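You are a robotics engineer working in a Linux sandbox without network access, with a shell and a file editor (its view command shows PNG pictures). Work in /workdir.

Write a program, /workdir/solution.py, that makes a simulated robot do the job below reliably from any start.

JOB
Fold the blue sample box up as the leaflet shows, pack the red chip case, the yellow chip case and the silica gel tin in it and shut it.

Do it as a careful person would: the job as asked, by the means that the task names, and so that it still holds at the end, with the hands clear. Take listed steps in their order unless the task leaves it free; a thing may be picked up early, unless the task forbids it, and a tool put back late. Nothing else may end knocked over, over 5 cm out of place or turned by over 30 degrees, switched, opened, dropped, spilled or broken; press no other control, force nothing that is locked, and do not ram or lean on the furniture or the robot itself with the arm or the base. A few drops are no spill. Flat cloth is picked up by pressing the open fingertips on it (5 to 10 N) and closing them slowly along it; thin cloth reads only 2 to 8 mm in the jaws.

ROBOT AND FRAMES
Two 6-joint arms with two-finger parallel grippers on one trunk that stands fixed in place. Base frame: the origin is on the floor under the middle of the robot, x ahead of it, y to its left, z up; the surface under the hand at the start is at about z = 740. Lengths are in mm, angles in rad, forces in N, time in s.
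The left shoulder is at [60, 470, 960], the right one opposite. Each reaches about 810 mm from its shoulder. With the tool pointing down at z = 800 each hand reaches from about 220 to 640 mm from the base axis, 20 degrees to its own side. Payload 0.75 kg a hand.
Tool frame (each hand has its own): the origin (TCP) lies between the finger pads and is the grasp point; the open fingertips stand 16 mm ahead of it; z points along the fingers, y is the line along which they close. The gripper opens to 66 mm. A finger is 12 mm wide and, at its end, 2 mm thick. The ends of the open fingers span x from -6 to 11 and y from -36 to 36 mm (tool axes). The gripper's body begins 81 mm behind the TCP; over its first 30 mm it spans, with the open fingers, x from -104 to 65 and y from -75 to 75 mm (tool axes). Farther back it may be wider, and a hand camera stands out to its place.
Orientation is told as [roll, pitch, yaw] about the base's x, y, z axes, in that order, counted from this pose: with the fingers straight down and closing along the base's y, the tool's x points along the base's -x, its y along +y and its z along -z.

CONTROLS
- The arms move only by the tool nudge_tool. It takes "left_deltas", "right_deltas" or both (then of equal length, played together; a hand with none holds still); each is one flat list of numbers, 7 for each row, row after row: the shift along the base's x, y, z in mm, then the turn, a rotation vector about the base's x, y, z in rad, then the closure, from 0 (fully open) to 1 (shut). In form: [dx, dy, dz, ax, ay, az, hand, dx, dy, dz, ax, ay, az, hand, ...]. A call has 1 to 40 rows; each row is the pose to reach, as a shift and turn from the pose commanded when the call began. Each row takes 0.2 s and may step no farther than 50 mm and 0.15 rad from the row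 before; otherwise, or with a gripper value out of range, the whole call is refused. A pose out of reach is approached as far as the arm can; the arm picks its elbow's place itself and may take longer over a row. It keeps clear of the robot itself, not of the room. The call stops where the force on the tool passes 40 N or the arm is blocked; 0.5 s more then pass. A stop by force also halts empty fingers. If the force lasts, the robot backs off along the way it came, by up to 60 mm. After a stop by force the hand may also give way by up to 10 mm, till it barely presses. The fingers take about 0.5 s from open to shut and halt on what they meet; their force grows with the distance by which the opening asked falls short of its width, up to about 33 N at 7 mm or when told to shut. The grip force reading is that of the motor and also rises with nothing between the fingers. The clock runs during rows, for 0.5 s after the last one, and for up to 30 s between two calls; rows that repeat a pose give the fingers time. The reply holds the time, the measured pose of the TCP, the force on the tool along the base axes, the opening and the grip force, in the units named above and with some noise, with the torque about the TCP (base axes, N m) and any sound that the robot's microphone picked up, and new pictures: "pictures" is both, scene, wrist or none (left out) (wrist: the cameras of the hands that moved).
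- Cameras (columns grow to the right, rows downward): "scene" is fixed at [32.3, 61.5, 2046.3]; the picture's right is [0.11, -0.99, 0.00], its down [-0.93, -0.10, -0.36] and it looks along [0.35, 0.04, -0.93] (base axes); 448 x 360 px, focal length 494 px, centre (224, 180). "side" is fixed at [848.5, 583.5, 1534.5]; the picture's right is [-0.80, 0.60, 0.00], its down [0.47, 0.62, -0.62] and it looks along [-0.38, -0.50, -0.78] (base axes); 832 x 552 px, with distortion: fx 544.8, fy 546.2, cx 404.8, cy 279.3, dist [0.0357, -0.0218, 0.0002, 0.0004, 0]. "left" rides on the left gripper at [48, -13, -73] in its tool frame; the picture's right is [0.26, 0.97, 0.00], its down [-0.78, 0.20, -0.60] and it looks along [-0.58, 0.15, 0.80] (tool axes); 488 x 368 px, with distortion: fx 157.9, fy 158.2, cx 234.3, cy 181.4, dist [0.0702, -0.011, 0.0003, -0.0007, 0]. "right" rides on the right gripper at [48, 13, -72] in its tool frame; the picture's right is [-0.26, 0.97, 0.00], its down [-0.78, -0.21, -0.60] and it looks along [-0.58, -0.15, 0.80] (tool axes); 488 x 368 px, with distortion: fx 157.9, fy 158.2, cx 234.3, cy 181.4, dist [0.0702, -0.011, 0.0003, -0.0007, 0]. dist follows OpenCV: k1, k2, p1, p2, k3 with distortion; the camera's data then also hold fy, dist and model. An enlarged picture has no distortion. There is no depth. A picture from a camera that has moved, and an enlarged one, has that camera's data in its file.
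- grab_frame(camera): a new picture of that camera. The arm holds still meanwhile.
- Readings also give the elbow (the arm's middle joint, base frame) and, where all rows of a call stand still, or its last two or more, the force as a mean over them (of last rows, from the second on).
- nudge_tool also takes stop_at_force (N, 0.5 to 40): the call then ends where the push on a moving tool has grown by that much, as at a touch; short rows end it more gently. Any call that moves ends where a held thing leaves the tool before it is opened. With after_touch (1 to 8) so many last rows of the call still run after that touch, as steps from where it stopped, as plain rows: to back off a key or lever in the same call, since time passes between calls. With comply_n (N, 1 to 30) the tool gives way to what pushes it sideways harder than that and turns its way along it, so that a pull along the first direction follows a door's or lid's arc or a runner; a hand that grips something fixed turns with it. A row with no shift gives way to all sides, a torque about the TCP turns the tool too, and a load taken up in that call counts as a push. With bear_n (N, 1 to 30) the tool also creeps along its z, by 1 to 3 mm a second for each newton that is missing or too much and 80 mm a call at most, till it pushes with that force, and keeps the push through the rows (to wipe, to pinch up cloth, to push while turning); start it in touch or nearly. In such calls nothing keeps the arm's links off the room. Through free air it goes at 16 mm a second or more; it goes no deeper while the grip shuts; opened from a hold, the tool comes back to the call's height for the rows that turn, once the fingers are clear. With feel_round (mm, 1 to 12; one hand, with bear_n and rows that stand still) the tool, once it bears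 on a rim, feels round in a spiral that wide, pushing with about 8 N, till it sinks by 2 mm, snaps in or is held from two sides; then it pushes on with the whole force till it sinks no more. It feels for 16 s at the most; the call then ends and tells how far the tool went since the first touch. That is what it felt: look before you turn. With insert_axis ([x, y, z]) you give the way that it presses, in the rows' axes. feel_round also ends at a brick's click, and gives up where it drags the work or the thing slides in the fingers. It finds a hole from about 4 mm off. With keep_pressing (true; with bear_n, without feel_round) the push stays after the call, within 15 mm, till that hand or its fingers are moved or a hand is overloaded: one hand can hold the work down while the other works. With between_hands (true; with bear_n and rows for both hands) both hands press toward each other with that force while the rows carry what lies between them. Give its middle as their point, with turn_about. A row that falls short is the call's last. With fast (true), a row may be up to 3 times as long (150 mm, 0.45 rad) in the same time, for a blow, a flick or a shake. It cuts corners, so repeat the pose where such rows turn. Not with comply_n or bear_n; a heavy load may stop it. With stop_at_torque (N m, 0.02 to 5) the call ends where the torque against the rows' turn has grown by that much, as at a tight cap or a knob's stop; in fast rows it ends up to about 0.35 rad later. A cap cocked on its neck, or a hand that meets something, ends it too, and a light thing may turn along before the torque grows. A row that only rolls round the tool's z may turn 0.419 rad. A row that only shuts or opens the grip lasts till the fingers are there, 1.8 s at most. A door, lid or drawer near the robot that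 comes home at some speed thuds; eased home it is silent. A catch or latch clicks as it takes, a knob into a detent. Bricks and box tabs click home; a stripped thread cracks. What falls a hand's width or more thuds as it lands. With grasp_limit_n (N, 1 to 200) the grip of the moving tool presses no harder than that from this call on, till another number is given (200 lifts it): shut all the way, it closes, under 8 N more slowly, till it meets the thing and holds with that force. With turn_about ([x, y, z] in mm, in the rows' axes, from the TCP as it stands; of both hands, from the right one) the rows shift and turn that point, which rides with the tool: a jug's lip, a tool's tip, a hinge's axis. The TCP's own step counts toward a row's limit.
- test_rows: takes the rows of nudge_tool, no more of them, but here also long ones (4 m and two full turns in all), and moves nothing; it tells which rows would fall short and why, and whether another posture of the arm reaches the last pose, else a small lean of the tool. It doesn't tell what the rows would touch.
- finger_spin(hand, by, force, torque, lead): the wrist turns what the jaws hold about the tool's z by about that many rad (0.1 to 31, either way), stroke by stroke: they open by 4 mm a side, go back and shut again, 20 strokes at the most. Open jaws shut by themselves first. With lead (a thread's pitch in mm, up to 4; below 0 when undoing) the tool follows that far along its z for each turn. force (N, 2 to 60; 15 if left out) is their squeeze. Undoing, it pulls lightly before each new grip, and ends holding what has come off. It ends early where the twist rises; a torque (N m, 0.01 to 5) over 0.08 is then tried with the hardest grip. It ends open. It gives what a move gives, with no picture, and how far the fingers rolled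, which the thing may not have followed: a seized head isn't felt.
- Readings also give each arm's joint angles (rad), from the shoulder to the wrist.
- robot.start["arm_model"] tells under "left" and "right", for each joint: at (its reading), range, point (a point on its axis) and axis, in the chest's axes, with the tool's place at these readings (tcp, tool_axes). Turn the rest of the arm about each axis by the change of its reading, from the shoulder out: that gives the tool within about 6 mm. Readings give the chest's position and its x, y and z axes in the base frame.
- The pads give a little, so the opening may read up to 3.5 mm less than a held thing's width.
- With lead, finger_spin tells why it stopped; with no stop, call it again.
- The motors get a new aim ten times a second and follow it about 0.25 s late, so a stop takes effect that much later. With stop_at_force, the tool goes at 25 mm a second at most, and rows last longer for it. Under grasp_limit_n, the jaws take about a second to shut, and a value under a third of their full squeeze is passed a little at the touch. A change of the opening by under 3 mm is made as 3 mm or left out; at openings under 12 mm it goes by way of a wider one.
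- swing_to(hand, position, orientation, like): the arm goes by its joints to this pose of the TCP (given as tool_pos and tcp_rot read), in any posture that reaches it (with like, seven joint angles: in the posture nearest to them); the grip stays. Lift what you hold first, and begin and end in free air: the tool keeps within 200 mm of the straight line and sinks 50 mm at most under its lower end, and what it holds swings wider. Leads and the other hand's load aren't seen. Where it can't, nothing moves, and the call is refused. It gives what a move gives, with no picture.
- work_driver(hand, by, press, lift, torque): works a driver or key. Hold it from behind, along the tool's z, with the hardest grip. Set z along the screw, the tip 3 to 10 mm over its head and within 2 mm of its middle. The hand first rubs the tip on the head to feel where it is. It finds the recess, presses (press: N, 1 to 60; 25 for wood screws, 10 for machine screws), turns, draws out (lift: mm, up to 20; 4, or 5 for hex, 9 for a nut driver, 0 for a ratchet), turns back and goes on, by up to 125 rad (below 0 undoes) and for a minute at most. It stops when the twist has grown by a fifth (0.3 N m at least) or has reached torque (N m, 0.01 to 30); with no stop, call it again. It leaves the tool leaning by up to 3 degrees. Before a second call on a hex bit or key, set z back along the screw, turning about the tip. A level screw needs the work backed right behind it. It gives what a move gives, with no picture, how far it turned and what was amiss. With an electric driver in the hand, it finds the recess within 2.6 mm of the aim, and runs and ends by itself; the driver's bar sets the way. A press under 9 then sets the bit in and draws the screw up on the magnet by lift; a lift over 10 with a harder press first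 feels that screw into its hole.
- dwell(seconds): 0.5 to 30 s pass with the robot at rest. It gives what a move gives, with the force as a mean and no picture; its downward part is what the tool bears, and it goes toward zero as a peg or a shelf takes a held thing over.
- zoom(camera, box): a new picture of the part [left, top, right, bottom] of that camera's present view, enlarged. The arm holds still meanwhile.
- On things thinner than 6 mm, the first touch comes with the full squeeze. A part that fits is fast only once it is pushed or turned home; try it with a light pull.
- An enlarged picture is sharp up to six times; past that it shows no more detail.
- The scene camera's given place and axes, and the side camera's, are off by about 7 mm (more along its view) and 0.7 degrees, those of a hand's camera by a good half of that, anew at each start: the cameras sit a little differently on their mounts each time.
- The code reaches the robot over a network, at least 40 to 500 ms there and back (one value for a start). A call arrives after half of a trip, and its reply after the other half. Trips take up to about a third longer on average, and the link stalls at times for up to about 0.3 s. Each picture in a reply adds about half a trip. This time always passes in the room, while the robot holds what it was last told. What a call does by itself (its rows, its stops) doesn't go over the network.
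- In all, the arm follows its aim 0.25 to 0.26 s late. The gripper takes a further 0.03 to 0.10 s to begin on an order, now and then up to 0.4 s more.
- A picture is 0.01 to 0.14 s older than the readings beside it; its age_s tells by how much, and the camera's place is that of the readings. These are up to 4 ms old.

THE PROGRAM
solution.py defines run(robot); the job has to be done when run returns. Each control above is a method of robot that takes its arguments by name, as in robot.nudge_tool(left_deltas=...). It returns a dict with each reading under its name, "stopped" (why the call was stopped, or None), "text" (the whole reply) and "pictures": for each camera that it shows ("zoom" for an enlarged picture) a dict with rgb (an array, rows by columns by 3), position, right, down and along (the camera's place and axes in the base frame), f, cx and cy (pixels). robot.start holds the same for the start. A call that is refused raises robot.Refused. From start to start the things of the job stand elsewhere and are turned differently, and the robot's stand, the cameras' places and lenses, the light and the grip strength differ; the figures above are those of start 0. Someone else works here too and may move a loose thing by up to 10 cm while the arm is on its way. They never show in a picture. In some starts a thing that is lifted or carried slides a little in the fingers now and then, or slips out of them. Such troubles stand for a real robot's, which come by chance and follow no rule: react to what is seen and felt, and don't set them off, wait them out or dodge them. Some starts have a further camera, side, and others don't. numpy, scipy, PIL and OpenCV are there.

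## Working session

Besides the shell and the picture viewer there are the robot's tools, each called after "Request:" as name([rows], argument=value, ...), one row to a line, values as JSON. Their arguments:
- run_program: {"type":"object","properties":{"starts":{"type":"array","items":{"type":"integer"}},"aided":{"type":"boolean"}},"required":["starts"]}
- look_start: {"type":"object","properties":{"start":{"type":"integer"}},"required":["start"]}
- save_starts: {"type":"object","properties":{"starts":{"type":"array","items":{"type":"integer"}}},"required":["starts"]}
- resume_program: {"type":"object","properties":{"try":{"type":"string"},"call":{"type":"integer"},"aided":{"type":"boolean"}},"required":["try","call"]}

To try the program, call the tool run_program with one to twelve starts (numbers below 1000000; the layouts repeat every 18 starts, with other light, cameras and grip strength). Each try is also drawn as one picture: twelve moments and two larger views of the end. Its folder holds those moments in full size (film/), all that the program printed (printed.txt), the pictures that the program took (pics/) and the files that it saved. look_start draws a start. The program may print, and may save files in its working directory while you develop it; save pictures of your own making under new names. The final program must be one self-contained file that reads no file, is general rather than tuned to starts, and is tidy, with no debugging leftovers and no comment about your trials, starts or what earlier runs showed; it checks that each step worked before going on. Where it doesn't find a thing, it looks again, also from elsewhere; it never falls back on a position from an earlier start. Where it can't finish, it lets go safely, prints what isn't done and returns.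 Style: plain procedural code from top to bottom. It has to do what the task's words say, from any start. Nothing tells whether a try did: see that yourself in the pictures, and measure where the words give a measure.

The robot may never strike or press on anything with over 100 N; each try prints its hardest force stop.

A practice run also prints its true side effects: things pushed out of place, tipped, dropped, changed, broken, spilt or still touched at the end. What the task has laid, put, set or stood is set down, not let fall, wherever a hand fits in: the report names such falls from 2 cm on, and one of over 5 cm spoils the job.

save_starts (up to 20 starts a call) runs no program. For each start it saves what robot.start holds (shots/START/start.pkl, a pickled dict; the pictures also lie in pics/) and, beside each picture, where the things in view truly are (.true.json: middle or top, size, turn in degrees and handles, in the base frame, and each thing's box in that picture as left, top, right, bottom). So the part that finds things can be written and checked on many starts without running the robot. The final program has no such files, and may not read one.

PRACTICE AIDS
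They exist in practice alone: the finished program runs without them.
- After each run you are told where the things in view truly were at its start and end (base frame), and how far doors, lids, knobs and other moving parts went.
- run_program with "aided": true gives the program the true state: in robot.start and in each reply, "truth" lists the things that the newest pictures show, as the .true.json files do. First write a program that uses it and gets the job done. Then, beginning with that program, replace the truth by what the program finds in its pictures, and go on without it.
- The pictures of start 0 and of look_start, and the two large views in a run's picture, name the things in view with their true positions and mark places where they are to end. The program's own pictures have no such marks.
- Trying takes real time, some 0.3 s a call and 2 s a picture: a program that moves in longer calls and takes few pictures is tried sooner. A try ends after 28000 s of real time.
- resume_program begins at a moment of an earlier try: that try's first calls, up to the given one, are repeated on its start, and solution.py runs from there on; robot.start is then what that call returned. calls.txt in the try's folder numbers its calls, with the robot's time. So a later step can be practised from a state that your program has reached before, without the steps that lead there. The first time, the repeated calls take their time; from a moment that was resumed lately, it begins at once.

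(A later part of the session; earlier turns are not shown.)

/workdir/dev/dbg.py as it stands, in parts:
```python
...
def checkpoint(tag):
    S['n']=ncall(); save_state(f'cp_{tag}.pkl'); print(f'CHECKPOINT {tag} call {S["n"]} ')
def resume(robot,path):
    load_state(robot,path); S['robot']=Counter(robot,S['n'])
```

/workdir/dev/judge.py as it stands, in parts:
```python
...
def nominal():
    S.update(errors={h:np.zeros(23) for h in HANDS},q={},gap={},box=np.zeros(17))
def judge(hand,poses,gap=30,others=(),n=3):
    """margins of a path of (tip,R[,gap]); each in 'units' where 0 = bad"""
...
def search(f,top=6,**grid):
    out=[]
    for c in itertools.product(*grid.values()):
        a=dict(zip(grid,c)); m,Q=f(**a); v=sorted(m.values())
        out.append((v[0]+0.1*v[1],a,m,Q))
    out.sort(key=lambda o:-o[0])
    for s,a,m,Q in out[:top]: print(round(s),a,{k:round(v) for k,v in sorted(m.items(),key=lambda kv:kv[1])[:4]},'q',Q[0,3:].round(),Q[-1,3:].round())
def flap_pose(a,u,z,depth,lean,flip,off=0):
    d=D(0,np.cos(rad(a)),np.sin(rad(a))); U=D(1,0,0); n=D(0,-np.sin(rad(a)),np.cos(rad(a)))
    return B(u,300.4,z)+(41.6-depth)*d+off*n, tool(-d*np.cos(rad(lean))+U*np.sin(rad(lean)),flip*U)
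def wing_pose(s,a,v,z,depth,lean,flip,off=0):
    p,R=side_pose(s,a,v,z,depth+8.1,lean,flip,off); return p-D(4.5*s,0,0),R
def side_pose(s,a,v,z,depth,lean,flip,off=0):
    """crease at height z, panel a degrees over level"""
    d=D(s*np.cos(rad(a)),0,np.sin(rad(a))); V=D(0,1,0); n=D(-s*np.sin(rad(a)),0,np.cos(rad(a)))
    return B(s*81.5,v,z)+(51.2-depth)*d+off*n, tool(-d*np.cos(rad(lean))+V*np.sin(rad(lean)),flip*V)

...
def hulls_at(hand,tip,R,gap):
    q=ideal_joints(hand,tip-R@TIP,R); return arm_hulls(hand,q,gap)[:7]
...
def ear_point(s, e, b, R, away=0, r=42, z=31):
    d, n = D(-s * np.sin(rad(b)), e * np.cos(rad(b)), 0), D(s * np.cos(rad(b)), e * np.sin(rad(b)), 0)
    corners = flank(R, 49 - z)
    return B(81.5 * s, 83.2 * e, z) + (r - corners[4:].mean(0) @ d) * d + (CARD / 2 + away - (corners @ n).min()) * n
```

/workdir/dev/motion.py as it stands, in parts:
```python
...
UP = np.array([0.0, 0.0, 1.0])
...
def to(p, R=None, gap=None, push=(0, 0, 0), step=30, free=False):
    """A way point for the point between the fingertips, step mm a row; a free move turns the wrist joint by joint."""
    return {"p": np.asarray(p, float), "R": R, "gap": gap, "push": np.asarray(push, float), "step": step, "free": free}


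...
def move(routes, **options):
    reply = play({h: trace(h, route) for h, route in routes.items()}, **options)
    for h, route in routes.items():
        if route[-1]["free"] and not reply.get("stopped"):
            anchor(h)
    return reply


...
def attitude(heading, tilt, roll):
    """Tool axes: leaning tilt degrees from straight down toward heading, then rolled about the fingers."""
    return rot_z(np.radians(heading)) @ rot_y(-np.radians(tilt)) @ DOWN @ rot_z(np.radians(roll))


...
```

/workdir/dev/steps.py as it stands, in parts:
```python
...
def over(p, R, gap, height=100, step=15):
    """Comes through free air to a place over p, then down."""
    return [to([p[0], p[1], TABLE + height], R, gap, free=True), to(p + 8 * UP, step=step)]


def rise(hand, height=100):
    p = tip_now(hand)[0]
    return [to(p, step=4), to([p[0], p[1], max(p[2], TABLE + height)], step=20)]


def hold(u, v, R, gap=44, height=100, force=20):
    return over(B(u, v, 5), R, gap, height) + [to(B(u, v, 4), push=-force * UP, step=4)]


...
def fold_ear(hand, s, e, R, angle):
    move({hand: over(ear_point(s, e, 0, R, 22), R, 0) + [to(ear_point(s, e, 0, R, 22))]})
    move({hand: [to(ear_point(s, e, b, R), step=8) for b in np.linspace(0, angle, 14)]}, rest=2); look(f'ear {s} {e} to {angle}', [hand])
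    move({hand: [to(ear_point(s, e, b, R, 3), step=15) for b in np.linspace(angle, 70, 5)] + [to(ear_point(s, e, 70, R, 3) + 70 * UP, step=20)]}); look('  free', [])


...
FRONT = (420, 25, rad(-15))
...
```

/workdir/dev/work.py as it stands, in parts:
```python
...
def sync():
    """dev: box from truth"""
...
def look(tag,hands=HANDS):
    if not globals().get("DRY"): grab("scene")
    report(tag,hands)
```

```bash
cd /workdir; cat dev/judge.py dev/check.py tools/dry.py; cat solution.py; cat /tmp/s2.py
```

```text
from work import *
import itertools
def nominal():
    S.update(errors={h:np.zeros(23) for h in HANDS},q={},gap={},box=np.zeros(17))
def judge(hand,poses,gap=30,others=(),n=3):
    """margins of a path of (tip,R[,gap]); each in 'units' where 0 = bad"""
    Q=[];P=[]
    for a,b in zip(poses,poses[1:]+poses[-1:]):
        sw=turn_of(b[1]@a[1].T)
        for t in np.arange(n)/n if a is not b else [0]:
            P.append((a[0]+(b[0]-a[0])*t,turn(sw*t)@a[1],a[2] if len(a)>2 else gap))
    Q=np.degrees([ideal_joints(hand,p-R@TIP,R) for p,R,g in P])
    far=max(np.linalg.norm(p-215.75*R[:,2]-[60,470*SIGN[hand],960]) for p,R,g in P)
    wrapq=np.abs(np.diff(Q[:,[3,5]],axis=0)).max()>170 if len(Q)>1 else False
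    m={'reach':(600-far)/1.5,'sing':(Q[:,4].min()-10)*1.5,'q5':(122-Q[:,4].max())*2,'roll':-50 if wrapq else 172-np.abs(Q[:,[3,5]]).max(),'elbow':172-Q[:,2].max(),'sh':(68-Q[:,1].max())*2}
    if min(m.values())>-10:
        H=[hand_hulls(hand,p-R@TIP,R,g) for p,R,g in P[::n]]
        m['table']=min(k[:,2].min()-TABLE for h in H for k in h[2:])
        m['stand']=min(dist(k,STAND) for h in H for k in h)-5
        for name,hulls,first in others: m[name]=min(dist(k,o) for h in H for k in h[first:] for o in hulls)
    return m,Q
def search(f,top=6,**grid):
    out=[]
    for c in itertools.product(*grid.values()):
        a=dict(zip(grid,c)); m,Q=f(**a); v=sorted(m.values())
        out.append((v[0]+0.1*v[1],a,m,Q))
    out.sort(key=lambda o:-o[0])
    for s,a,m,Q in out[:top]: print(round(s),a,{k:round(v) for k,v in sorted(m.items(),key=lambda kv:kv[1])[:4]},'q',Q[0,3:].round(),Q[-1,3:].round())
def flap_pose(a,u,z,depth,lean,flip,off=0):
    d=D(0,np.cos(rad(a)),np.sin(rad(a))); U=D(1,0,0); n=D(0,-np.sin(rad(a)),np.cos(rad(a)))
    return B(u,300.4,z)+(41.6-depth)*d+off*n, tool(-d*np.cos(rad(lean))+U*np.sin(rad(lean)),flip*U)
def wing_pose(s,a,v,z,depth,lean,flip,off=0):
    p,R=side_pose(s,a,v,z,depth+8.1,lean,flip,off); return p-D(4.5*s,0,0),R
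def side_pose(s,a,v,z,depth,lean,flip,off=0):
    """crease at height z, panel a degrees over level"""
    d=D(s*np.cos(rad(a)),0,np.sin(rad(a))); V=D(0,1,0); n=D(-s*np.sin(rad(a)),0,np.cos(rad(a)))
    return B(s*81.5,v,z)+(51.2-depth)*d+off*n, tool(-d*np.cos(rad(lean))+V*np.sin(rad(lean)),flip*V)

def folded(**k):
    """hulls of the box at S['box'] place with these folds (degrees)"""
    b=S['box'].copy(); b[3:]=0
    for n,a in k.items():
        for name,i in PART.items():
            if name.rstrip('+-').replace(' ','_')==n: b[2+i]=rad(a)
    return dict(zip(PART,box_hulls(b)))
def hulls_at(hand,tip,R,gap):
    q=ideal_joints(hand,tip-R@TIP,R); return arm_hulls(hand,q,gap)[:7]
def flank(R, height):
    """Corners of the shut fingers at their tip and at this height over it, from the tip."""
    tips = block((-5.5, 5.5), (-2, 2), (0,)) @ R.T
    edges = block((-27.5, 27.5), (-23, 23), (-61,)) @ R.T - tips
    return np.vstack([tips, tips + edges * ((height - tips[:, 2]) / edges[:, 2])[:, None]])
def ear_point(s, e, b, R, away=0, r=42, z=31):
    d, n = D(-s * np.sin(rad(b)), e * np.cos(rad(b)), 0), D(s * np.cos(rad(b)), e * np.sin(rad(b)), 0)
    corners = flank(R, 49 - z)
    return B(81.5 * s, 83.2 * e, z) + (r - corners[4:].mean(0) @ d) * d + (CARD / 2 + away - (corners @ n).min()) * n
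from dbg import *
import motion
from scipy.optimize import nnls
STAND=block((-300,180),(-650,650),(760,835))
def dist(P,Q):
    lo=np.maximum(P.min(0)-Q.max(0),Q.min(0)-P.max(0)).max()
    if lo>60: return lo
    D=(P[:,None]-Q[None]).reshape(-1,3)
    w=nnls(np.vstack([D.T,1e4*np.ones(len(D))]),np.r_[0,0,0,1e4],maxiter=1000)[0]
    return np.linalg.norm(w@D)
NAMES=['f1','f2','rail','cam','d405','wrist','fore','upper']
def clearances(qs,gaps):
    H={h:arm_hulls(h,qs[h],gaps[h]) for h in HANDS}; out={}
    for h in HANDS:
        out[h[0]+'-table']=min((k[:,2].min()-TABLE,n) for k,n in zip(H[h][2:],NAMES[2:]))
        out[h[0]+'-stand']=min((dist(k,STAND),n) for k,n in zip(H[h][:7],NAMES))
    out['hands']=min((dist(a,b),n+'/'+m) for a,n in zip(H['left'],NAMES) for b,m in zip(H['right'],NAMES))
    return out
def check_paths(paths,limit=12):
    worst={}
    for k in range(max(len(p) for p in paths.values())):
        qs=dict(S['q']); gaps=dict(S['gap'])
        for h,p in paths.items():
            q,g,_=p[min(k,len(p)-1)]; qs[h]=q; gaps[h]=OPEN*(1-g)
        for n,v in clearances(qs,gaps).items():
            if n not in worst or v[0]<worst[n][0]: worst[n]=(*v,k)
    for h,p in paths.items():
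        Q=np.degrees([k[0] for k in p])
        if np.abs(Q[:,4]).min()<13: print('   SINGULAR',h,np.abs(Q[:,4]).min().round(),'q4 jump',np.abs(np.diff(Q[:,3],prepend=np.degrees(S['q'][h][3]))).max().round())
        if (Q>np.degrees(Q_HIGH)-4).any() or (Q<np.degrees(Q_LOW)+4).any() or Q[:,2].min()<28: print('   LIMIT',h,Q.min(0).round(),Q.max(0).round())
    bad={n:(round(v[0]),*v[1:]) for n,v in worst.items() if v[0]<(limit if 'table' not in n else 5)}
    if bad: print('   CLOSE',bad)
_play=motion.play
def play(paths,*a,**k):
    check_paths(paths); return _play(paths,*a,**k)
motion.play=play
class Fake:
    """dry run: the arm goes exactly where it is told"""
    n=0
def dry():
    def fplay(paths,*a,**k):
        check_paths(paths)
        for h,p in paths.items():
            S['q'][h],S['grip'][h],S['push'][h]=p[-1]; S['gap'][h]=OPEN*(1-p[-1][1]); S['goal'][h]=tip_now(h)
            S['rows']=S.get('rows',0)
        S['rows']+=max(len(p) for p in paths.values())+5
        return {'pictures':{}}
    motion.play=fplay
"""dry run of solution.py: arms go exactly where told"""
import sys,pickle; sys.path.insert(0,'/workdir/dev'); sys.path.insert(0,'/workdir')
import check,dbg,motion,vision
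from motion import *
check.dry()
class Rb:
    start={}; Refused=Exception; n=0
    def __getattr__(s,k): return lambda **a: {}
dbg.take=lambda r:r
import solution
def rep(tag='',hands=HANDS):
    print(tag,*[f"{h[0]} q{np.degrees(S['q'][h]).round()}" for h in hands],'rows',S.get('rows'))
for m in list(sys.modules.values()):
    if getattr(m,'__file__',None) and m.__file__.startswith('/workdir'):
        m.report=rep; m.grab=lambda n:None; m.checkpoint=lambda t:None; m.take=lambda r:r; m.settle=lambda *a,**k:None; m.DRY=True
solution.run(Rb())
import sys,pickle,time; sys.path.insert(0,'/workdir/dev')
from steps import *
def fine(tag):
    if globals().get('DRY'): return
    grab('scene'); T=truth_of(); r=S['readings']
    print(tag,[T.get(n,{}).get('now') for n in('front wall','wall top','inner wall')],where(F).round(1),r['right_ft_force'],S['gap'][F],r['right_grip_force'])
def run(robot):
    resume(robot,'/workdir/runs/034_start0/cp_down.pkl')
    sync()
    move({F:[to(B(0,-78,8),gap=34,step=6),to(B(0,-83,8),gap=0,step=4)]},rest=4); fine('shut')
    move({L:[to(tip_now(L)[0],step=4),to(B(-10,28,40),step=10),to(B(-28,26,4),step=10),to(B(-28,26,4),push=-20*UP)]})
    sync(); fine('shut'); checkpoint('squeezed')
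    P=lambda z:B(0,-83.3,z)
    for lim in (8,14):
        move({F:[to(P(10),gap=16),to(P(20),step=5)]},rest=2); fine('open')
        move({F:[to(P(20),gap=0)]},rest=5,grasp_limit_n=lim); fine(f'lim {lim}')
        move({F:[to(P(18),push=-10*UP,step=1),to(P(12),push=-min(2*lim,22)*UP,step=1)]},rest=2); fine('slid')
    move({F:[to(P(14),gap=40),to(P(75),step=15)]}); fine('off')
    checkpoint('front')
import sys; sys.path.insert(0,'/workdir/dev')
from steps import *
nominal()
print('flap')
def f(lean,flip):
    lay(*FRONT,0,-17,0,(0,-88,0)); P=[flap_pose(0,0,-12,d,lean,flip) for d in(-30,24)]
    lay(*FRONT); P+=[flap_pose(a,0,z,24,lean,flip) for a,z in((30,50),(45,25),(60,8),(75,3),(100,3))]
    return judge(L,P,30)
search(f,3,lean=(0,15,30,45),flip=(1,-1))
for LID in ((318,-55,-52),(305,-45,-60),(295,-30,-70),(290,0,-90),(330,-80,-45)):
    box=(LID[0],LID[1],rad(LID[2])); S['box'][:3]=box; lay(*box)
    pts=np.vstack(list(folded(side=90,front=90,top=90,inner=90,front_ear=90,back_ear=90,flap=50).values()))
    print('LID',LID,pts[:,0].min().round(),pts[:,0].max().round())
    for h,s in ((L,-1),(F,1)):
        def f(lean,flip,v):
            lay(*box,0,-15,0,(0,-88,0)); P=[wing_pose(s,15,v,-5 if s<0 else -20,d,lean,flip) for d in(-30,22)]
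            lay(*box); P+=[wing_pose(s,a,v,z,22,lean,flip) for a,z in((30,45),(50,25),(70,4),(95,3))]
            return judge(h,P,30)
        search(f,1,lean=(-45,-30,-15,0,15,30,45),flip=(1,-1),v=(215,250))
        def f(heading,roll,tilt):
            lay(*box); R=A((0 if s<0 else 180)+heading,tilt,roll)
            return judge(h,[(B(s*u,230,z),R) for u,z in((135,60),(125,18),(77,37),(43,10))],0)
        search(f,1,heading=(-45,-30,0,30,45),roll=(90,-90,0),tilt=(30,45))
```

```bash
cd /workdir; ls view pics start0 start0/pics runs/040_start0 runs/040_start0/film | head -100; cat runs/040_start0/printed.txt | tail -30
```

```text
pics:

runs/040_start0:
calls.txt
cp_front.pkl
cp_squeezed.pkl
film
film.png
pics
printed.txt
solution.py

runs/040_start0/film:
00_295s.png
01_301s.png
02_301s.png
03_311s.png
04_311s.png
05_314s.png
06_316s.png
07_320s.png
08_324s.png
09_330s.png
10_335s.png
11_335s.png

start0:
pics

start0/pics:
000_left.json
000_left.png
000_right.json
000_right.png
000_scene.json
000_scene.png
000_side.json
000_side.png

view:
a.png
b.png
cal.pkl
mosaic.npy
s0scene.png
s0side.png
s3scene.png
s3side.png
s7scene.png
s7side.png
scenes0.png
scenes1.png
shut [89.9, 71.1, 109.1] [ -3.7 -82.3   9.3] [-1.0, 0.0, 0.6] 8.4 16.8
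shut [89.9, 71.4, 108.7] [ -4.3 -79.9   9.4] [-0.1, -0.2, 0.7] 8.4 16.9
CHECKPOINT squeezed call 119 
open [89.8, 69.6, 108.7] [ -0.3 -81.4  23.2] [0.1, -0.3, -0.5] 15.4 0.0
lim 8 [90.0, 70.4, 109.6] [ -1.1 -79.7  20.5] [6.5, 7.7, 0.7] 9.2 15.0
   TEXT ['heard: click, click'] {'heard': 'click, click'}
slid [89.6, 80.4, 100.0] [ -1.4 -80.   16.8] [0.4, 2.6, 14.1] 8.9 13.6
open [89.5, 81.0, 98.1] [ -1.6 -83.   21.5] [-1.7, 1.2, -1.4] 16.7 0.1
lim 14 [89.6, 81.4, 99.1] [ -1.7 -80.6  21.6] [5.0, 5.9, 1.4] 8.9 17.1
slid [89.6, 81.4, 99.0] [ -1.6 -80.3  18. ] [2.1, 4.6, 20.8] 9.2 17.4
off [89.5, 82.1, 97.0] [ -1.7 -85.1  78. ] [-3.7, -2.9, -1.2] 40.0 0.0
CHECKPOINT front call 133 
```

View /workdir/start0/pics/000_side.png

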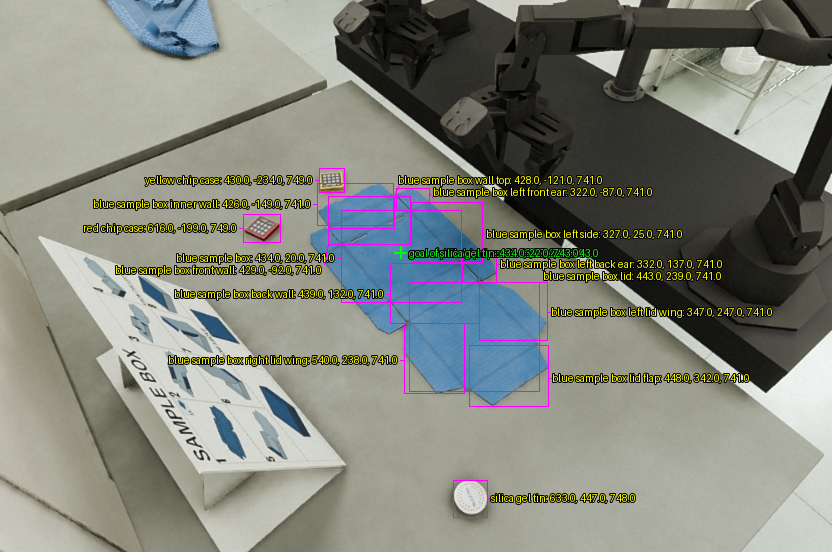

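View /workdir/runs/040_start0/film/11_335s.png

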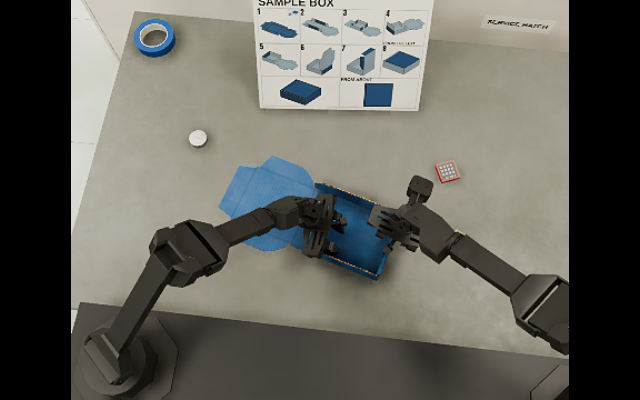

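```bash
cd /workdir
cat > /tmp/s3.py <<'E'
import sys; sys.path.insert(0,'/workdir/dev')
from steps import *
nominal()
BACK=(0,86.6,1.35)
print('tail down at FRONT')
def f(lean,flip,v):
    lay(*FRONT); P=[side_pose(-1,90,v,1.35,d,lean,flip) for d in(-30,28)]
    for p in (30,60,90):
        lay(*FRONT,2,p,0,BACK); P.append(side_pose(-1,90,v,1.35,28,lean,flip))
    return judge(L,P,30)
search(f,5,lean=(-15,0,15,30,45),flip=(1,-1),v=(-20,10,40))
print('flap + carry')
for X in (270,300):
  LID=(X,0,rad(-90))
  def f(lean,flip,u):
    lay(*FRONT,0,-42,0,BACK); P=[flap_pose(0,u,1.35,d,lean,flip) for d in(-30,24)]
    for p,z,a in ((-20,20,25),(0,10,50),(0,2,75),(0,2,105)):
        lay(*FRONT,z,p,0,BACK); P.append(flap_pose(a,u,1.35,24,lean,flip))
    for t in (0,.5,1):
        lay(*(np.array(FRONT)*(1-t)+np.array(LID)*t),10,-42,0,BACK); P.append(flap_pose(55,u,1.35,24,lean,flip))
    P.append(flap_pose(55,u,1.35,-25,lean,flip))
    return judge(L,P,30)
  search(f,3,lean=(15,30,45,60),flip=(1,-1),u=(-30,0))
  print('wings',X)
  def f(lean,flip,v):
    lay(*LID,0,-42,0,BACK); P=[wing_pose(-1,10,v,1.35,d,lean,flip) for d in(-30,22)]
    for p,z,a in ((-25,10,35),(-10,5,55),(0,2,75),(0,2,95)):
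        lay(*LID,z,p,0,BACK); P.append(wing_pose(-1,a,v,1.35,22,lean,flip))
    return judge(L,P,30)
  search(f,4,lean=(-45,-30,-15,0,15,30,45),flip=(1,-1),v=(215,250))
E
python /tmp/s3.py
```

```text
tail down at FRONT
25 {'lean': 15, 'flip': -1, 'v': -20} {'reach': 22, 'sh': 26, 'table': 30, 'roll': 32} q [-10.  87. 139.] [85. 76. 31.]
25 {'lean': 15, 'flip': 1, 'v': -20} {'reach': 22, 'sh': 23, 'roll': 24, 'sing': 53} q [-10.  88. -41.] [  85.   76. -148.]
24 {'lean': 30, 'flip': 1, 'v': 40} {'sh': 22, 'roll': 27, 'reach': 28, 'table': 38} q [-20.  95. -41.] [  79.   61. -145.]
24 {'lean': 15, 'flip': 1, 'v': 10} {'roll': 20, 'sh': 33, 'reach': 37, 'table': 43} q [-11.  83. -42.] [  85.   75. -152.]
21 {'lean': 0, 'flip': 1, 'v': -20} {'roll': 17, 'sh': 42, 'reach': 48, 'sing': 50} q [ -0.  69. -47.] [  92.   89. -155.]
flap + carry
-3 {'lean': 15, 'flip': -1, 'u': -30} {'reach': -5, 'sing': 22, 'sh': 24, 'table': 44} q [ 55.  68. -37.] [  6.  91. -47.]
-8 {'lean': 30, 'flip': -1, 'u': 0} {'sing': -8, 'reach': 8, 'table': 33, 'sh': 39} q [ 69.  54. -47.] [ 19.  71. -53.]
-16 {'lean': 15, 'flip': -1, 'u': 0} {'reach': -18, 'sh': 16, 'sing': 28, 'q5': 65} q [ 55.  69. -34.] [  6.  90. -45.]
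wings 270
8 {'lean': 15, 'flip': -1, 'v': 250} {'sing': 7, 'sh': 14, 'reach': 15, 'roll': 36} q [ 125.   80. -115.] [-15.  68.  50.]
4 {'lean': 15, 'flip': -1, 'v': 215} {'sing': 2, 'table': 15, 'sh': 27, 'roll': 29} q [ 127.   84. -121.] [-16.  62.  54.]
3 {'lean': 0, 'flip': -1, 'v': 215} {'sh': 3, 'reach': 4, 'sing': 29, 'table': 34} q [ 108.   73. -108.] [-4. 85. 44.]
-14 {'lean': 0, 'flip': -1, 'v': 250} {'reach': -13, 'sh': -10, 'sing': 35, 'roll': 62} q [ 105.   72. -102.] [-4. 91. 42.]
-9 {'lean': 30, 'flip': -1, 'u': 0} {'sing': -8, 'reach': -7, 'sh': 14, 'table': 33} q [ 69.  54. -47.] [ 19.  80. -53.]
-17 {'lean': 15, 'flip': -1, 'u': -30} {'reach': -19, 'sh': 16, 'sing': 22, 'elbow': 59} q [ 55.  68. -37.] [  7.  90. -49.]
-30 {'lean': 15, 'flip': -1, 'u': 0} {'reach': -31, 'sh': 15, 'sing': 28, 'q5': 65} q [ 55.  69. -34.] [  6.  89. -47.]
wings 300
7 {'lean': 15, 'flip': -1, 'v': 215} {'sing': 6, 'table': 15, 'sh': 16, 'reach': 17} q [ 125.   81. -117.] [-15.  67.  50.]
-6 {'lean': 15, 'flip': -1, 'v': 250} {'sh': -6, 'reach': 0, 'sing': 12, 'table': 38} q [ 123.   78. -111.] [-14.  77.  45.]
-11 {'lean': 0, 'flip': -1, 'v': 215} {'reach': -10, 'sh': -10, 'sing': 34, 'roll': 61} q [ 106.   73. -104.] [-4. 91. 42.]
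-29 {'lean': 0, 'flip': -1, 'v': 250} {'reach': -28, 'sh': -10, 'sing': 39, 'q5': 62} q [103.  71. -97.] [-4. 91. 40.]
```

```bash
cd /workdir
cat >> dev/steps.py <<'E'


BACK = (0, 86.6, 1.35)
NOSE = (0, -88, 0)
LID = (300, 0, rad(-90))
E
cat > /tmp/s3.py <<'E'
import sys; sys.path.insert(0,'/workdir/dev')
from steps import *
nominal()
for FR in (FRONT,(400,0,rad(-25))):
  print('handle',FR)
  def f(lean,flip,v):
    lay(*FR); P=[side_pose(1,90,v,1.35,d,lean,flip) for d in(-30,28)]
    lay(*FR,0,-17,0,NOSE); P.append(side_pose(1,90,v,1.35,28,lean,flip))
    for t in (0,.5,1):
        lay(*(np.array(FR)*(1-t)+np.array(LID)*t),5); P.append(side_pose(1,90,v,1.35,28,lean,flip))
    return judge(F,P,30)
  search(f,4,lean=(15,30,45),flip=(1,-1),v=(-20,10,40))
  for hf in (1,-1):
    lay(*FR); H=hulls_at(F,*side_pose(1,90,-10,1.35,28,30,hf),2)
    def f(lean,flip,u):
        lay(*FR,0,-17,0,NOSE); P=[flap_pose(0,u,1.35,d,lean,flip) for d in(-30,24)]
        for b,a in ((20,0),(45,0),(70,0),(92,0),(70,25),(45,50),(20,80),(5,100),(42,55)):
            lay(*FR,0,-b,0,BACK); P.append(flap_pose(a,u,1.35,24,lean,flip))
        P.append(flap_pose(55,u,1.35,-25,lean,flip))
        return judge(L,P,30,[('R',H,0)])
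    print('flap',hf); search(f,3,lean=(0,15,30),flip=(1,-1),u=(-30,0))
print('wings')
for X,X2 in ((300,300),(300,260),(285,250)):
  def f(lean,flip,v):
    lay(X,0,LID[2],0,-42,0,BACK); P=[wing_pose(-1,15,v,1.35,d,lean,flip) for d in(-30,22)]
    for p,z,a in ((-20,40,20),(0,60,25),(0,35,40),(0,10,60),(0,2,75),(0,2,95)):
        lay(X2,0,LID[2],z,p,0,BACK); P.append(wing_pose(-1,a,v,1.35,22,lean,flip))
    return judge(L,P,30)
  search(f,3,lean=(0,8,15,22,30),flip=(1,-1),v=(215,235))
E
python /tmp/s3.py
```

```text
handle (420, 25, np.float64(-0.2617993877991494))
17 {'lean': 30, 'flip': -1, 'v': 10} {'sing': 15, 'stand': 19, 'sh': 20, 'reach': 24} q [ 20.  50. -42.] [-46.  41. 105.]
12 {'lean': 15, 'flip': -1, 'v': -20} {'reach': 11, 'sh': 13, 'stand': 15, 'sing': 41} q [  8.  70. -33.] [-21.  42.  82.]
4 {'lean': 30, 'flip': -1, 'v': 40} {'sh': 4, 'reach': 8, 'sing': 21, 'stand': 49} q [ 18.  57. -37.] [-45.  40. 100.]
-4 {'lean': 30, 'flip': -1, 'v': -20} {'stand': -5, 'sing': 10, 'sh': 31, 'reach': 41} q [ 23.  45. -47.] [-46.  42. 109.]
flap 1
44 {'lean': 15, 'flip': -1, 'u': 0} {'table': 40, 'sing': 42, 'reach': 44, 'sh': 45} q [ 70.  87. -49.] [-12.  64.  20.]
42 {'lean': 15, 'flip': -1, 'u': -30} {'sing': 38, 'table': 40, 'sh': 51, 'reach': 59} q [ 69.  87. -53.] [-13.  62.  22.]
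33 {'lean': 0, 'flip': -1, 'u': -30} {'reach': 29, 'sh': 39, 'table': 43, 'q5': 46} q [ 60.  99. -45.] [-7. 81. 17.]
flap -1
44 {'lean': 15, 'flip': -1, 'u': 0} {'table': 40, 'sing': 42, 'reach': 44, 'sh': 45} q [ 70.  87. -49.] [-12.  64.  20.]
42 {'lean': 15, 'flip': -1, 'u': -30} {'sing': 38, 'table': 40, 'sh': 51, 'reach': 59} q [ 69.  87. -53.] [-13.  62.  22.]
33 {'lean': 0, 'flip': -1, 'u': -30} {'reach': 29, 'sh': 39, 'table': 43, 'q5': 46} q [ 60.  99. -45.] [-7. 81. 17.]
handle (400, 0, np.float64(-0.4363323129985824))
28 {'lean': 15, 'flip': -1, 'v': 10} {'sh': 25, 'reach': 25, 'sing': 28, 'stand': 44} q [  6.  62. -22.] [-20.  43.  77.]
17 {'lean': 15, 'flip': -1, 'v': -20} {'stand': 15, 'sing': 22, 'sh': 38, 'reach': 44} q [  6.  56. -24.] [-21.  42.  82.]
15 {'lean': 30, 'flip': -1, 'v': 40} {'sing': 12, 'sh': 30, 'reach': 41, 'stand': 49} q [ 16.  41. -30.] [-45.  40. 100.]
14 {'lean': 30, 'flip': -1, 'v': 10} {'sing': 12, 'stand': 19, 'sh': 41, 'reach': 59} q [ 18.  37. -34.] [-46.  41. 105.]
flap 1
40 {'lean': 15, 'flip': -1, 'u': -30} {'sh': 36, 'sing': 39, 'table': 40, 'reach': 53} q [ 67.  93. -44.] [-10.  62.  12.]
32 {'lean': 15, 'flip': -1, 'u': 0} {'sh': 28, 'reach': 37, 'table': 40, 'sing': 44} q [ 68.  93. -39.] [-10.  65.  11.]
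22 {'lean': 0, 'flip': -1, 'u': -30} {'sh': 20, 'reach': 21, 'q5': 29, 'table': 43} q [ 60. 107. -35.] [-7. 84.  9.]
flap -1
40 {'lean': 15, 'flip': -1, 'u': -30} {'sh': 36, 'sing': 39, 'table': 40, 'reach': 53} q [ 67.  93. -44.] [-10.  62.  12.]
32 {'lean': 15, 'flip': -1, 'u': 0} {'sh': 28, 'reach': 37, 'table': 40, 'sing': 44} q [ 68.  93. -39.] [-10.  65.  11.]
22 {'lean': 0, 'flip': -1, 'u': -30} {'sh': 20, 'reach': 21, 'q5': 29, 'table': 43} q [ 60. 107. -35.] [-7. 84.  9.]
wings
18 {'lean': 15, 'flip': -1, 'v': 215} {'sh': 16, 'reach': 17, 'sing': 23, 'table': 24} q [ 129.   77. -119.] [-15.  67.  50.]
13 {'lean': 22, 'flip': -1, 'v': 235} {'sing': 11, 'sh': 17, 'reach': 20, 'table': 27} q [ 137.   80. -121.] [-22.  61.  54.]
9 {'lean': 22, 'flip': -1, 'v': 215} {'sing': 8, 'table': 14, 'sh': 24, 'roll': 28} q [ 138.   83. -124.] [-23.  58.  57.]
25 {'lean': 8, 'flip': -1, 'v': 215} {'sh': 23, 'reach': 23, 'sing': 31, 'table': 33} q [ 120.   71. -113.] [-10.  70.  50.]
22 {'lean': 15, 'flip': -1, 'v': 235} {'sing': 20, 'sh': 24, 'reach': 26, 'table': 38} q [ 127.   75. -116.] [-16.  64.  53.]
19 {'lean': 15, 'flip': -1, 'v': 215} {'sing': 16, 'table': 24, 'sh': 30, 'reach': 35} q [ 129.   77. -119.] [-17.  61.  56.]
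29 {'lean': 8, 'flip': -1, 'v': 215} {'sh': 26, 'reach': 28, 'sing': 30, 'table': 33} q [ 121.   72. -115.] [-10.  68.  51.]
21 {'lean': 15, 'flip': -1, 'v': 235} {'sing': 18, 'sh': 27, 'reach': 31, 'roll': 37} q [ 129.   76. -118.] [-16.  62.  54.]
20 {'lean': 8, 'flip': -1, 'v': 235} {'sh': 19, 'reach': 19, 'sing': 33, 'table': 42} q [ 119.   71. -112.] [-10.  71.  49.]
```

```bash
cd /workdir; python - <<'E'
import re
s=open('dev/steps.py').read()
s=s.replace('''    move({hand: over(ear_point(s, e, 0, R, 22), R, 0) + [to(ear_point(s, e, 0, R, 22))]})
    move({hand: [to(ear_point(s, e, b, R), step=8) for b in np.linspace(0, angle, 14)]}''','''    move({hand: over(ear_point(s, e, -20, R, 16), R, 0) + [to(ear_point(s, e, -20, R, 16))]})
    move({hand: [to(ear_point(s, e, b, R), step=8) for b in np.linspace(-10, angle, 14)]}''')
s+='''

def handle(depth=28, v=10, lean=25):
    return side_pose(1, 90, v, 1.35, depth, lean, -1)


def flap_at(back, a, depth=24):
    lay(*FRONT, 0, -back, 0, BACK)
    return flap_pose(a, -10, 1.35, depth, 15, -1)


def fold_back_and_flap():
    move({F: [to(*handle(-45), 40, free=True), to(*handle(), step=10), to(*handle(), gap=0)], L: [to(B(-60, 300, 160), A(-70, 40, 0), 66, free=True)]}, rest=3, grasp_limit_n=200); look('handle')
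    lay(*FRONT, 1, -16, 0, NOSE)
    hand = lambda depth: flap_pose(0, -10, 1.35, depth, 15, -1)
    move({F: [to(*handle(), step=6)], L: [to(*hand(-30), 66, free=True)]}); look('nose down')
    move({L: [to(*hand(24), step=8), to(*hand(24), gap=0)]}, rest=3, grasp_limit_n=200); look('flap grip')
    lay(*FRONT)
    down = to(*handle(), step=4)
    move({F: [down], L: [to(*flap_at(21, 0), step=15)]}); look('down')
    move({L: [to(*flap_at(b, 0), step=20) for b in (35, 50, 65, 80, 92)]}); look('back up')
    move({L: [to(*flap_at(b, a), step=20) for b, a in ((80, 12), (65, 28), (50, 45), (35, 65), (20, 85), (10, 105))]}); look('flap')
    move({L: [to(*flap_at(b, a), step=20) for b, a in ((20, 85), (32, 68), (44, 56))] + [to(*flap_at(44, 56), gap=36), to(*flap_at(44, 56, -30), step=15)]}); look('let go')


def carry_to_lid():
    route = []
    for t in (0, 0.25, 0.5, 0.75, 1):
        lay(*(np.array(FRONT) * (1 - t) + np.array(LID) * t), 4); route.append(to(*handle(), step=15))
    lay(*LID)
    move({L: [to([300, 300, 1030], attitude(-40, 30, -60), free=True)]})
    move({F: route + [to(*handle(), step=4)]}); look('carried', [F])
    move({F: [to(*handle(), gap=36), to(*handle(-50), step=15)]}); look('free', [F])


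def wing_at(s, back, z, x, a, depth=22):
    lay(x, *LID[1:], z, -back, 0, BACK)
    return wing_pose(s, a, 225, 1.35, depth, 10, -1)


def fold_wings(back):
    hands, x = ((L, -1), (F, 1)), LID[0]
    move({h: [to(wing_at(s, back, 0, x, 12, -45)[0] + 60 * UP, wing_at(s, back, 0, x, 12, -45)[1], 50, free=True), to(*wing_at(s, back, 0, x, 12, -25), step=20)] for h, s in hands}); look('beside')
    move({h: [to(*wing_at(s, back, 0, x, 12), step=8), to(*wing_at(s, back, 0, x, 12), gap=0)] for h, s in hands}, rest=3, grasp_limit_n=200); look('wing grips')
    move({h: [to(*wing_at(s, b, z, x, a), step=20) for b, z, a in ((20, 35, 20), (0, 55, 28), (0, 35, 42), (0, 10, 60))] for h, s in hands}); look('flat')
    for pairs in (((80, 60), (105, 60)), ((80, 65), (60, 80), (60, 105))):
        move({h: [to(*wing_at(s, 0, 2, x, pair[s > 0]), step=20) for pair in pairs] for h, s in hands}); look(f'wings {pairs[-1]}')
    move({h: [to(*wing_at(s, 0, 1, x, 60), step=20), to(*wing_at(s, 0, 1, x, 60), gap=36), to(*wing_at(s, 0, 1, x, 60, -30), step=12)] for h, s in hands}); look('let go')
'''
open('dev/steps.py','w').write(s)
E
cat > solution.py <<'E'
import sys,pickle,time; sys.path.insert(0,'/workdir/dev')
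from steps import *
def run(robot):
    resume(robot,'/workdir/runs/040_start0/cp_front.pkl')
    sync()
    move({L:rise(L)+[to(B(-60,150,120),A(-60,30,-45),0,free=True)]})
    R=A(90,10,0)
    move({F:[to(B(0,-82,70),R,60,free=True),to(B(0,-82,54),step=6),to(B(0,-82,52),push=-25*UP,step=4)]},rest=2); look('ridge',[F])
    move({F:rise(F)+hold(-10,-40,A(80,20,0))}); sync()
    fold_ear(L,1,1,A(-10,30,-135),170)
    move({F:rise(F)}); sync(); checkpoint('tray')
    fold_back_and_flap(); checkpoint('flap')
    carry_to_lid(); checkpoint('lid')
    fold_wings(44); checkpoint('wings')
E
python tools/dry.py
```

```text
ridge r q[ 48.  39.  80.   7.  51. -24.] rows 66
   LIMIT left [ 37.  39.  66. -20.  19. 156.] [ 48.  51.  92.  -7.  30. 175.]
   CLOSE {'hands': (0, 'rail/d405', 28)}
ear 1 1 to 170 l q[ 48.  45.  79. -19.  27. 175.] rows 164
   LIMIT left [ 41.  32.  80. -21.  19. 163.] [ 48.  45.  92. -12.  28. 175.]
   CLOSE {'hands': (0, 'rail/d405', 0)}
  free rows 182
handle l q[   0.   13.  111.   50.   59. -109.] r q[ 43.  59.  51.  18.  49. -36.] rows 230
nose down l q[-15.  42.  94.  73.  86. -50.] r q[ 40.  49.  71.  43.  32. -61.] rows 248
flap grip l q[ -9.  41. 100.  78.  80. -54.] r q[ 40.  49.  71.  43.  32. -61.] rows 263
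down l q[ -8.  43. 101.  76.  75. -56.] r q[ 43.  60.  49.  18.  50. -36.] rows 276
back up l q[48. 24. 71. -7. 71. 37.] r q[ 43.  60.  49.  18.  50. -36.] rows 299
flap l q[ 33.  29. 104. -35.  44.  44.] r q[ 43.  60.  49.  18.  50. -36.] rows 321
let go l q[ 34.  13.  90. -12.  64.  25.] r q[ 43.  60.  49.  18.  50. -36.] rows 340
carried r q[ 67.  33. 104. -36.  39. 100.] rows 375
free r q[ 67.  23. 102. -30.  48.  91.] rows 388
beside l q[  17.   44.  112.  124.   73. -113.] r q[  17.   45.  111.  121.   75. -111.] rows 415
wing grips l q[  23.   47.  106.  129.   70. -112.] r q[  24.   48.  105.  127.   72. -110.] rows 429
flat l q[31. 46. 80. 44. 30.  5.] r q[31. 46. 79. 42. 33.  7.] rows 446
   REACH left 49.1
   LIMIT left [ 33.  46.  17. -14.  32.  14.] [46. 70. 78. 35. 90. 48.]
wings (105, 60) l q[ 46.  70.  17. -14.  90.  46.] r q[32. 48. 77. 37. 34. 13.] rows 459
   REACH right 51.8
   LIMIT right [ 33.  48.  17. -17.  36.  20.] [46. 70. 75. 28. 94. 50.]
wings (60, 105) l q[32. 47. 78. 37. 32. 13.] r q[ 46.  70.  17. -17.  94.  48.] rows 472
let go l q[30. 40. 83. 37. 35. 11.] r q[30. 40. 82. 35. 37. 13.] rows 491
```

```bash
cd /workdir; cat > /tmp/s4.py <<'E'
import sys; sys.path.insert(0,'/workdir/dev')
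from steps import *
nominal(); lay(*FRONT); S['box'][:3]=FRONT
for roll in (0,180):
    R=A(80,22,roll); print(roll,judge(F,[(B(-10,-35,4),R)],44))
    H=hulls_at(F,B(-10,-35,4),R,44)
    def f(heading,tilt,roll):
        R=A(heading,tilt,roll)
        return judge(L,[(ear_point(1,1,b,R),R) for b in (-20,40,100,170)],0,[('R',H,0)])
    search(f,4,heading=(-60,-35,-10),tilt=(20,30,40),roll=(-135,-90,-45,0,45,90))
E
python /tmp/s4.py
```

```text
0 ({'reach': np.float64(68.60843251446079), 'sing': np.float64(33.670036268865594), 'q5': np.float64(179.1066183081792), 'roll': np.float64(152.12149646980004), 'elbow': np.float64(92.0716659254138), 'sh': np.float64(43.05429887544875), 'table': np.float64(55.84815539775457), 'stand': np.float64(119.49764571246163)}, array([[ 51.9,  46.5,  79.9,   9.1,  32.4, -19.9]]))
16 {'heading': -60, 'tilt': 40, 'roll': -90} {'R': 13, 'sh': 28, 'sing': 29, 'reach': 43} q [47. 40. 11.] [53. 30. 10.]
12 {'heading': -60, 'tilt': 20, 'roll': -135} {'R': 10, 'sh': 24, 'reach': 25, 'sing': 49} q [17. 56. 84.] [15. 50. 92.]
9 {'heading': -60, 'tilt': 40, 'roll': -135} {'R': 6, 'sh': 27, 'sing': 29, 'reach': 42} q [47. 40. 56.] [53. 30. 55.]
8 {'heading': -35, 'tilt': 30, 'roll': -135} {'R': 7, 'sing': 15, 'sh': 36, 'reach': 47} q [ 16.  32. 107.] [  8.  26. 121.]
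180 ({'reach': np.float64(68.60843251446079), 'sing': np.float64(31.728458535099342), 'q5': np.float64(181.69538861986754), 'roll': np.float64(12.536759969294849), 'elbow': np.float64(90.06623104463766), 'sh': np.float64(44.3981859824371), 'table': np.float64(55.73642413697792), 'stand': np.float64(116.83310087573045)}, array([[ 51.7,  45.8,  81.9,   9.6,  31.2, 159.5]]))
33 {'heading': -35, 'tilt': 20, 'roll': -135} {'sh': 30, 'reach': 31, 'sing': 39, 'R': 39} q [  7.  48. 115.] [  3.  43. 126.]
32 {'heading': -60, 'tilt': 30, 'roll': -135} {'sh': 29, 'sing': 35, 'R': 36, 'reach': 37} q [30. 46. 72.] [29. 37. 78.]
31 {'heading': -60, 'tilt': 40, 'roll': 45} {'sing': 29, 'sh': 29, 'R': 29, 'roll': 32} q [  47.   40. -123.] [  53.   29. -124.]
30 {'heading': -60, 'tilt': 30, 'roll': -90} {'sh': 27, 'R': 33, 'reach': 35, 'sing': 36} q [29. 47. 27.] [29. 37. 33.]
```

```bash
cd /workdir; python - <<'E'
s=open('dev/steps.py').read()
s=s.replace("to(*wing_at(s, b, z, x, a), step=20) for b, z, a in ((20, 35, 20), (0, 55, 28), (0, 35, 42), (0, 10, 60))] for h, s in hands}); look('flat')",
"to(*wing_at(s, b, z, x - dx, a), step=20) for b, z, dx, a in ((20, 35, 10, 20), (0, 55, 30, 28), (0, 35, 45, 42), (0, 10, 45, 60))] for h, s in hands}); look('flat')\n    x -= 45")
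s=s.replace("(105, 60)","(98, 60)").replace("(60, 105)","(60, 98)")
open('dev/steps.py','w').write(s)
s=open('solution.py').read()
s=s.replace("hold(-10,-40,A(80,20,0))","hold(-35,-45,A(80,18,0))").replace("A(-10,30,-135),170","A(-60,35,-90),170")
open('solution.py','w').write(s)
E
python tools/dry.py | grep -v rows
```

```text
   CLOSE {'hands': (10, 'cam/d405', 28)}
   CLOSE {'hands': (10, 'cam/d405', 0)}
   REACH left 2.8
   REACH right 2.8
   REACH left 2.1
   REACH left 2.1
   REACH right 2.0
```

```bash
cd /workdir; sed -i 's/hold(-35,-45,A(80,18,0))/hold(-35,-42,A(80,22,-25))/' solution.py; python tools/dry.py | grep -v rows; sed -i 's/A(80,22,-25)/A(80,22,25)/' solution.py; echo; python tools/dry.py | grep -v rows
```

```text
   REACH left 2.8
   REACH right 2.8
   REACH left 2.1
   REACH left 2.1
   REACH right 2.0

   REACH left 2.8
   REACH right 2.8
   REACH left 2.1
   REACH left 2.1
   REACH right 2.0
```

Request:
resume_program(try="040_start0", call=133, aided=true)

```text
start 0: the program ran to its end; ended at 451 s after 44 calls; force stops 0; side effects: none; picture: runs/041_start0/film.png
truly, at the start (base frame, mm): blue sample box middle [434.0, 20.0, 741.0], turned -3.0 degrees; red chip case middle [616.0, -199.0, 749.0], turned -67.0 degrees; blue sample box inside top [434.0, 22.0, 743.0], turned -3.0 degrees; yellow chip case middle [430.0, -234.0, 749.0], turned 151.0 degrees; silica gel tin middle [633.0, 447.0, 748.0], turned -105.0 degrees; blue sample box left front ear middle [322.0, -87.0, 741.0], turned to -0.0 degrees (shut 90.0, open 0.0); blue sample box left lid wing middle [347.0, 247.0, 741.0], turned to 0.0 degrees (shut 90.0, open 0.0); blue sample box wall top middle [428.0, -121.0, 741.0], turned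 to -0.0 degrees (shut 90.0, open 0.0); blue sample box inner wall middle [426.0, -149.0, 741.0], turned to -0.0 degrees (shut 90.0, open 0.0); blue sample box front wall middle [429.0, -92.0, 741.0], turned to -0.0 degrees (shut 90.0, open 0.0); blue sample box left back ear middle [332.0, 137.0, 741.0], turned to 0.0 degrees (shut 90.0, open 0.0); blue sample box lid middle [443.0, 239.0, 741.0], turned to 0.0 degrees (shut 90.0, open 0.0); blue sample box back wall middle [439.0, 132.0, 741.0], turned to -0.0 degrees (shut 90.0, open 0.0); blue sample box left side middle [327.0, 25.0, 741.0], turned to -0.0 degrees (shut 90.0, open 0.0); blue sample box lid flap middle [448.0, 342.0, 741.0], turned to 0.0 degrees (shut 90.0, open 0.0); blue sample box right lid wing middle [540.0, 238.0, 741.0], turned to 0.0 degrees (shut 90.0, open 0.0)
truly, at the end (base frame, mm): blue sample box middle [310.0, -1.0, 742.0], turned -85.0 degrees; red chip case middle [616.0, -199.0, 749.0], turned -67.0 degrees; blue sample box inside top [312.0, -1.0, 744.0], turned -85.0 degrees; yellow chip case middle [430.0, -234.0, 749.0], turned 151.0 degrees; silica gel tin middle [633.0, 447.0, 748.0], turned -105.0 degrees; blue sample box left lid wing middle [518.0, 115.0, 770.0], turned to 0.1 degrees (shut 90.0, open 0.0); blue sample box right lid wing middle [536.0, -77.0, 771.0], turned to 0.4 degrees (shut 90.0, open 0.0); blue sample box left back ear middle [395.0, 61.0, 769.0], turned to 76.4 degrees (shut 90.0, open 0.0); blue sample box lid middle [524.0, 19.0, 769.0], turned to 21.7 degrees (shut 90.0, open 0.0); blue sample box right back ear middle [397.0, -46.0, 768.0], turned to 90.7 degrees (shut 90.0, open 0.0); blue sample box back wall middle [422.0, 10.0, 742.0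], turned to -2.4 degrees (shut 90.0, open 0.0); blue sample box lid flap middle [608.0, 26.0, 816.0], turned to 48.8 degrees (shut 90.0, open 0.0); blue sample box right side middle [318.0, -81.0, 768.0], turned to 90.9 degrees (shut 90.0, open 0.0); blue sample box left side middle [303.0, 81.0, 768.0], turned to 89.0 degrees (shut 90.0, open 0.0); blue sample box wall top middle [227.0, -8.0, 793.0], turned to 87.0 degrees (shut 90.0, open 0.0); blue sample box inner wall middle [231.0, -8.0, 768.0], turned to 92.2 degrees (shut 90.0, open 0.0)
truly, parts that move: blue sample box left front ear turns from 90 (shut) to 0 (open) degrees: -0 at the start, -0 to -0 on the way, -0 at the end; blue sample box left lid wing turns from 90 (shut) to 0 (open) degrees: 0 at the start, 0 to 0.2 on the way, 0.1 at the end; blue sample box wall top turns from 90 (shut) to 0 (open) degrees: -0 at the start, -0 to 97.6 on the way, 87 at the end; blue sample box inner wall turns from 90 (shut) to 0 (open) degrees: -0 at the start, -0 to 109.6 on the way, 92.2 at the end; blue sample box front wall turns from 90 (shut) to 0 (open) degrees: -0 at the start, -0 to 90.5 on the way, 89.4 at the end; blue sample box left back ear turns from 90 (shut) to 0 (open) degrees: 0 at the start, 0 to 79.2 on the way, 76.4 at the end; blue sample box lid turns from 90 (shut) to 0 (open) degrees: 0 at the start, -1.3 to 77.6 on the way, 21.7 at the end; blue sample box back wall turns from 90 (shut) to 0 (open) degrees: -0 at the start, -12.4 to 21.1 on the way, -2.4 at the end
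,2,-2] 0d F[1,2,-1] g1.9 | r [82,25,54] e[0,1,4] 1d F[1,0,0] g1.9 | [422,26,744]-15.0 pitch-0 roll1 bwall=11 fwall=90 iwall=85 lbear=76 lid=11 lflap=-2 rbear=91 rside=90 wtop=94
back up t=402 | l [-7,310,-12] e[3,-8,-13] 2d F[-2,-7,-4] g1.9 | r [83,126,73] e[2,14,-5] 2d F[-1,7,4] g1.9 | [424,31,756]-13.0 pitch-8 roll2 bwall=21 fwall=89 iwall=92 lbear=79 lid=78 lflap=-12 rbear=91 rside=91 wtop=87
flap t=407 | l [-9,300,19] e[1,4,1] 0d F[-4,3,0] g1.9 | r [88,16,46] e[6,1,9] 1d F[1,0,1] g1.9 | [428,24,749]-15.0 pitch-4 roll1 bwall=-12 fwall=89 iwall=92 lbear=77 lid=20 lflap=102 rbear=91 rside=91 wtop=87
let go t=412 | l [-11,339,58] e[-1,-1,-3] 1d F[1,-2,-1] g35.9 | r [86,53,77] e[4,5,6] 1d F[0,1,2] g1.9 | [426,25,747]-15.0 pitch-3 roll-0 bwall=-2 fwall=89 iwall=92 lbear=76 lside=89 lid=32 lflap=49 rbear=91 rside=91 wtop=87
CHECKPOINT flap call 160 
carried t=420 | r [81,11,27] e[0,1,3] 1d F[-2,0,3] g1.9 | [305,-3,743]-90.0 pitch-0 roll1 fwall=89 iwall=92 lbear=76 lside=89 lid=31 rbear=91 rside=91 wtop=87
free t=424 | r [82,7,101] e[1,-3,-2] 0d F[2,-1,-2] g35.9 | [305,-3,742]-90.0 fwall=89 iwall=92 lbear=76 lside=89 lid=30 rbear=91 rside=91 wtop=87
CHECKPOINT lid call 165 
beside t=432 | l [-145,225,16] e[-1,0,0] 1d F[0,0,-3] g50.8 | r [144,225,19] e[0,0,3] 1d F[0,0,1] g50.8 | [305,-3,742]-90.0 iwall=92 lbear=76 lside=89 lid=30 lflap=49 rbear=91 rside=91 wtop=87
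wing grips t=436 | l [-97,225,6] e[0,0,0] 0d F[1,1,-1] g0.0 | r [98,223,7] e[0,-2,1] 1d F[0,-1,-1] g0.0 | [305,-3,742]-90.0 iwall=92 lbear=76 lside=89 lid=30 lflap=49 rbear=91 rside=91 wtop=87
   REACH left 2.8
   REACH right 2.8
flat t=441 | l [-89,224,21] e[-1,-1,1] 1d F[-1,-1,0] g0.0 | r [90,222,19] e[2,-3,0] 0d F[2,-1,0] g0.0 | [305,-3,742]-90.0 iwall=92 lbear=76 lside=89 lid=30 lflap=49 rbear=91 rside=91 wtop=87
   REACH left 2.0
wings (98, 60) t=444 | l [-74,224,24] e[0,-1,2] 1d F[3,1,0] g0.0 | r [89,223,21] e[2,-2,1] 0d F[1,-2,0] g0.0 | [305,-3,742]-90.0 iwall=92 lbear=76 lside=89 lid=25 lflap=49 rbear=91 rside=91 wtop=87
   REACH left 2.1
wings (60, 98) t=447 | l [-88,226,20] e[-1,1,0] 0d F[0,0,-2] g0.0 | r [74,223,24] e[0,-2,2] 0d F[0,1,0] g0.0 | [306,-3,742]-89.0 iwall=92 lbear=76 lside=89 lid=24 lflap=49 rbear=91 rside=91 wtop=87
   REACH right 2.0
let go t=451 | l [-114,226,65] e[0,1,0] 1d F[1,2,-1] g35.9 | r [114,224,64] e[0,-1,0] 0d F[0,-2,-1] g36.2 | [310,-1,742]-85.0 pitch-1 roll-0 bwall=-2 iwall=92 lbear=76 lside=89 lid=22 lflap=49 rbear=91 rside=91 wtop=87
CHECKPOINT wings call 177
```

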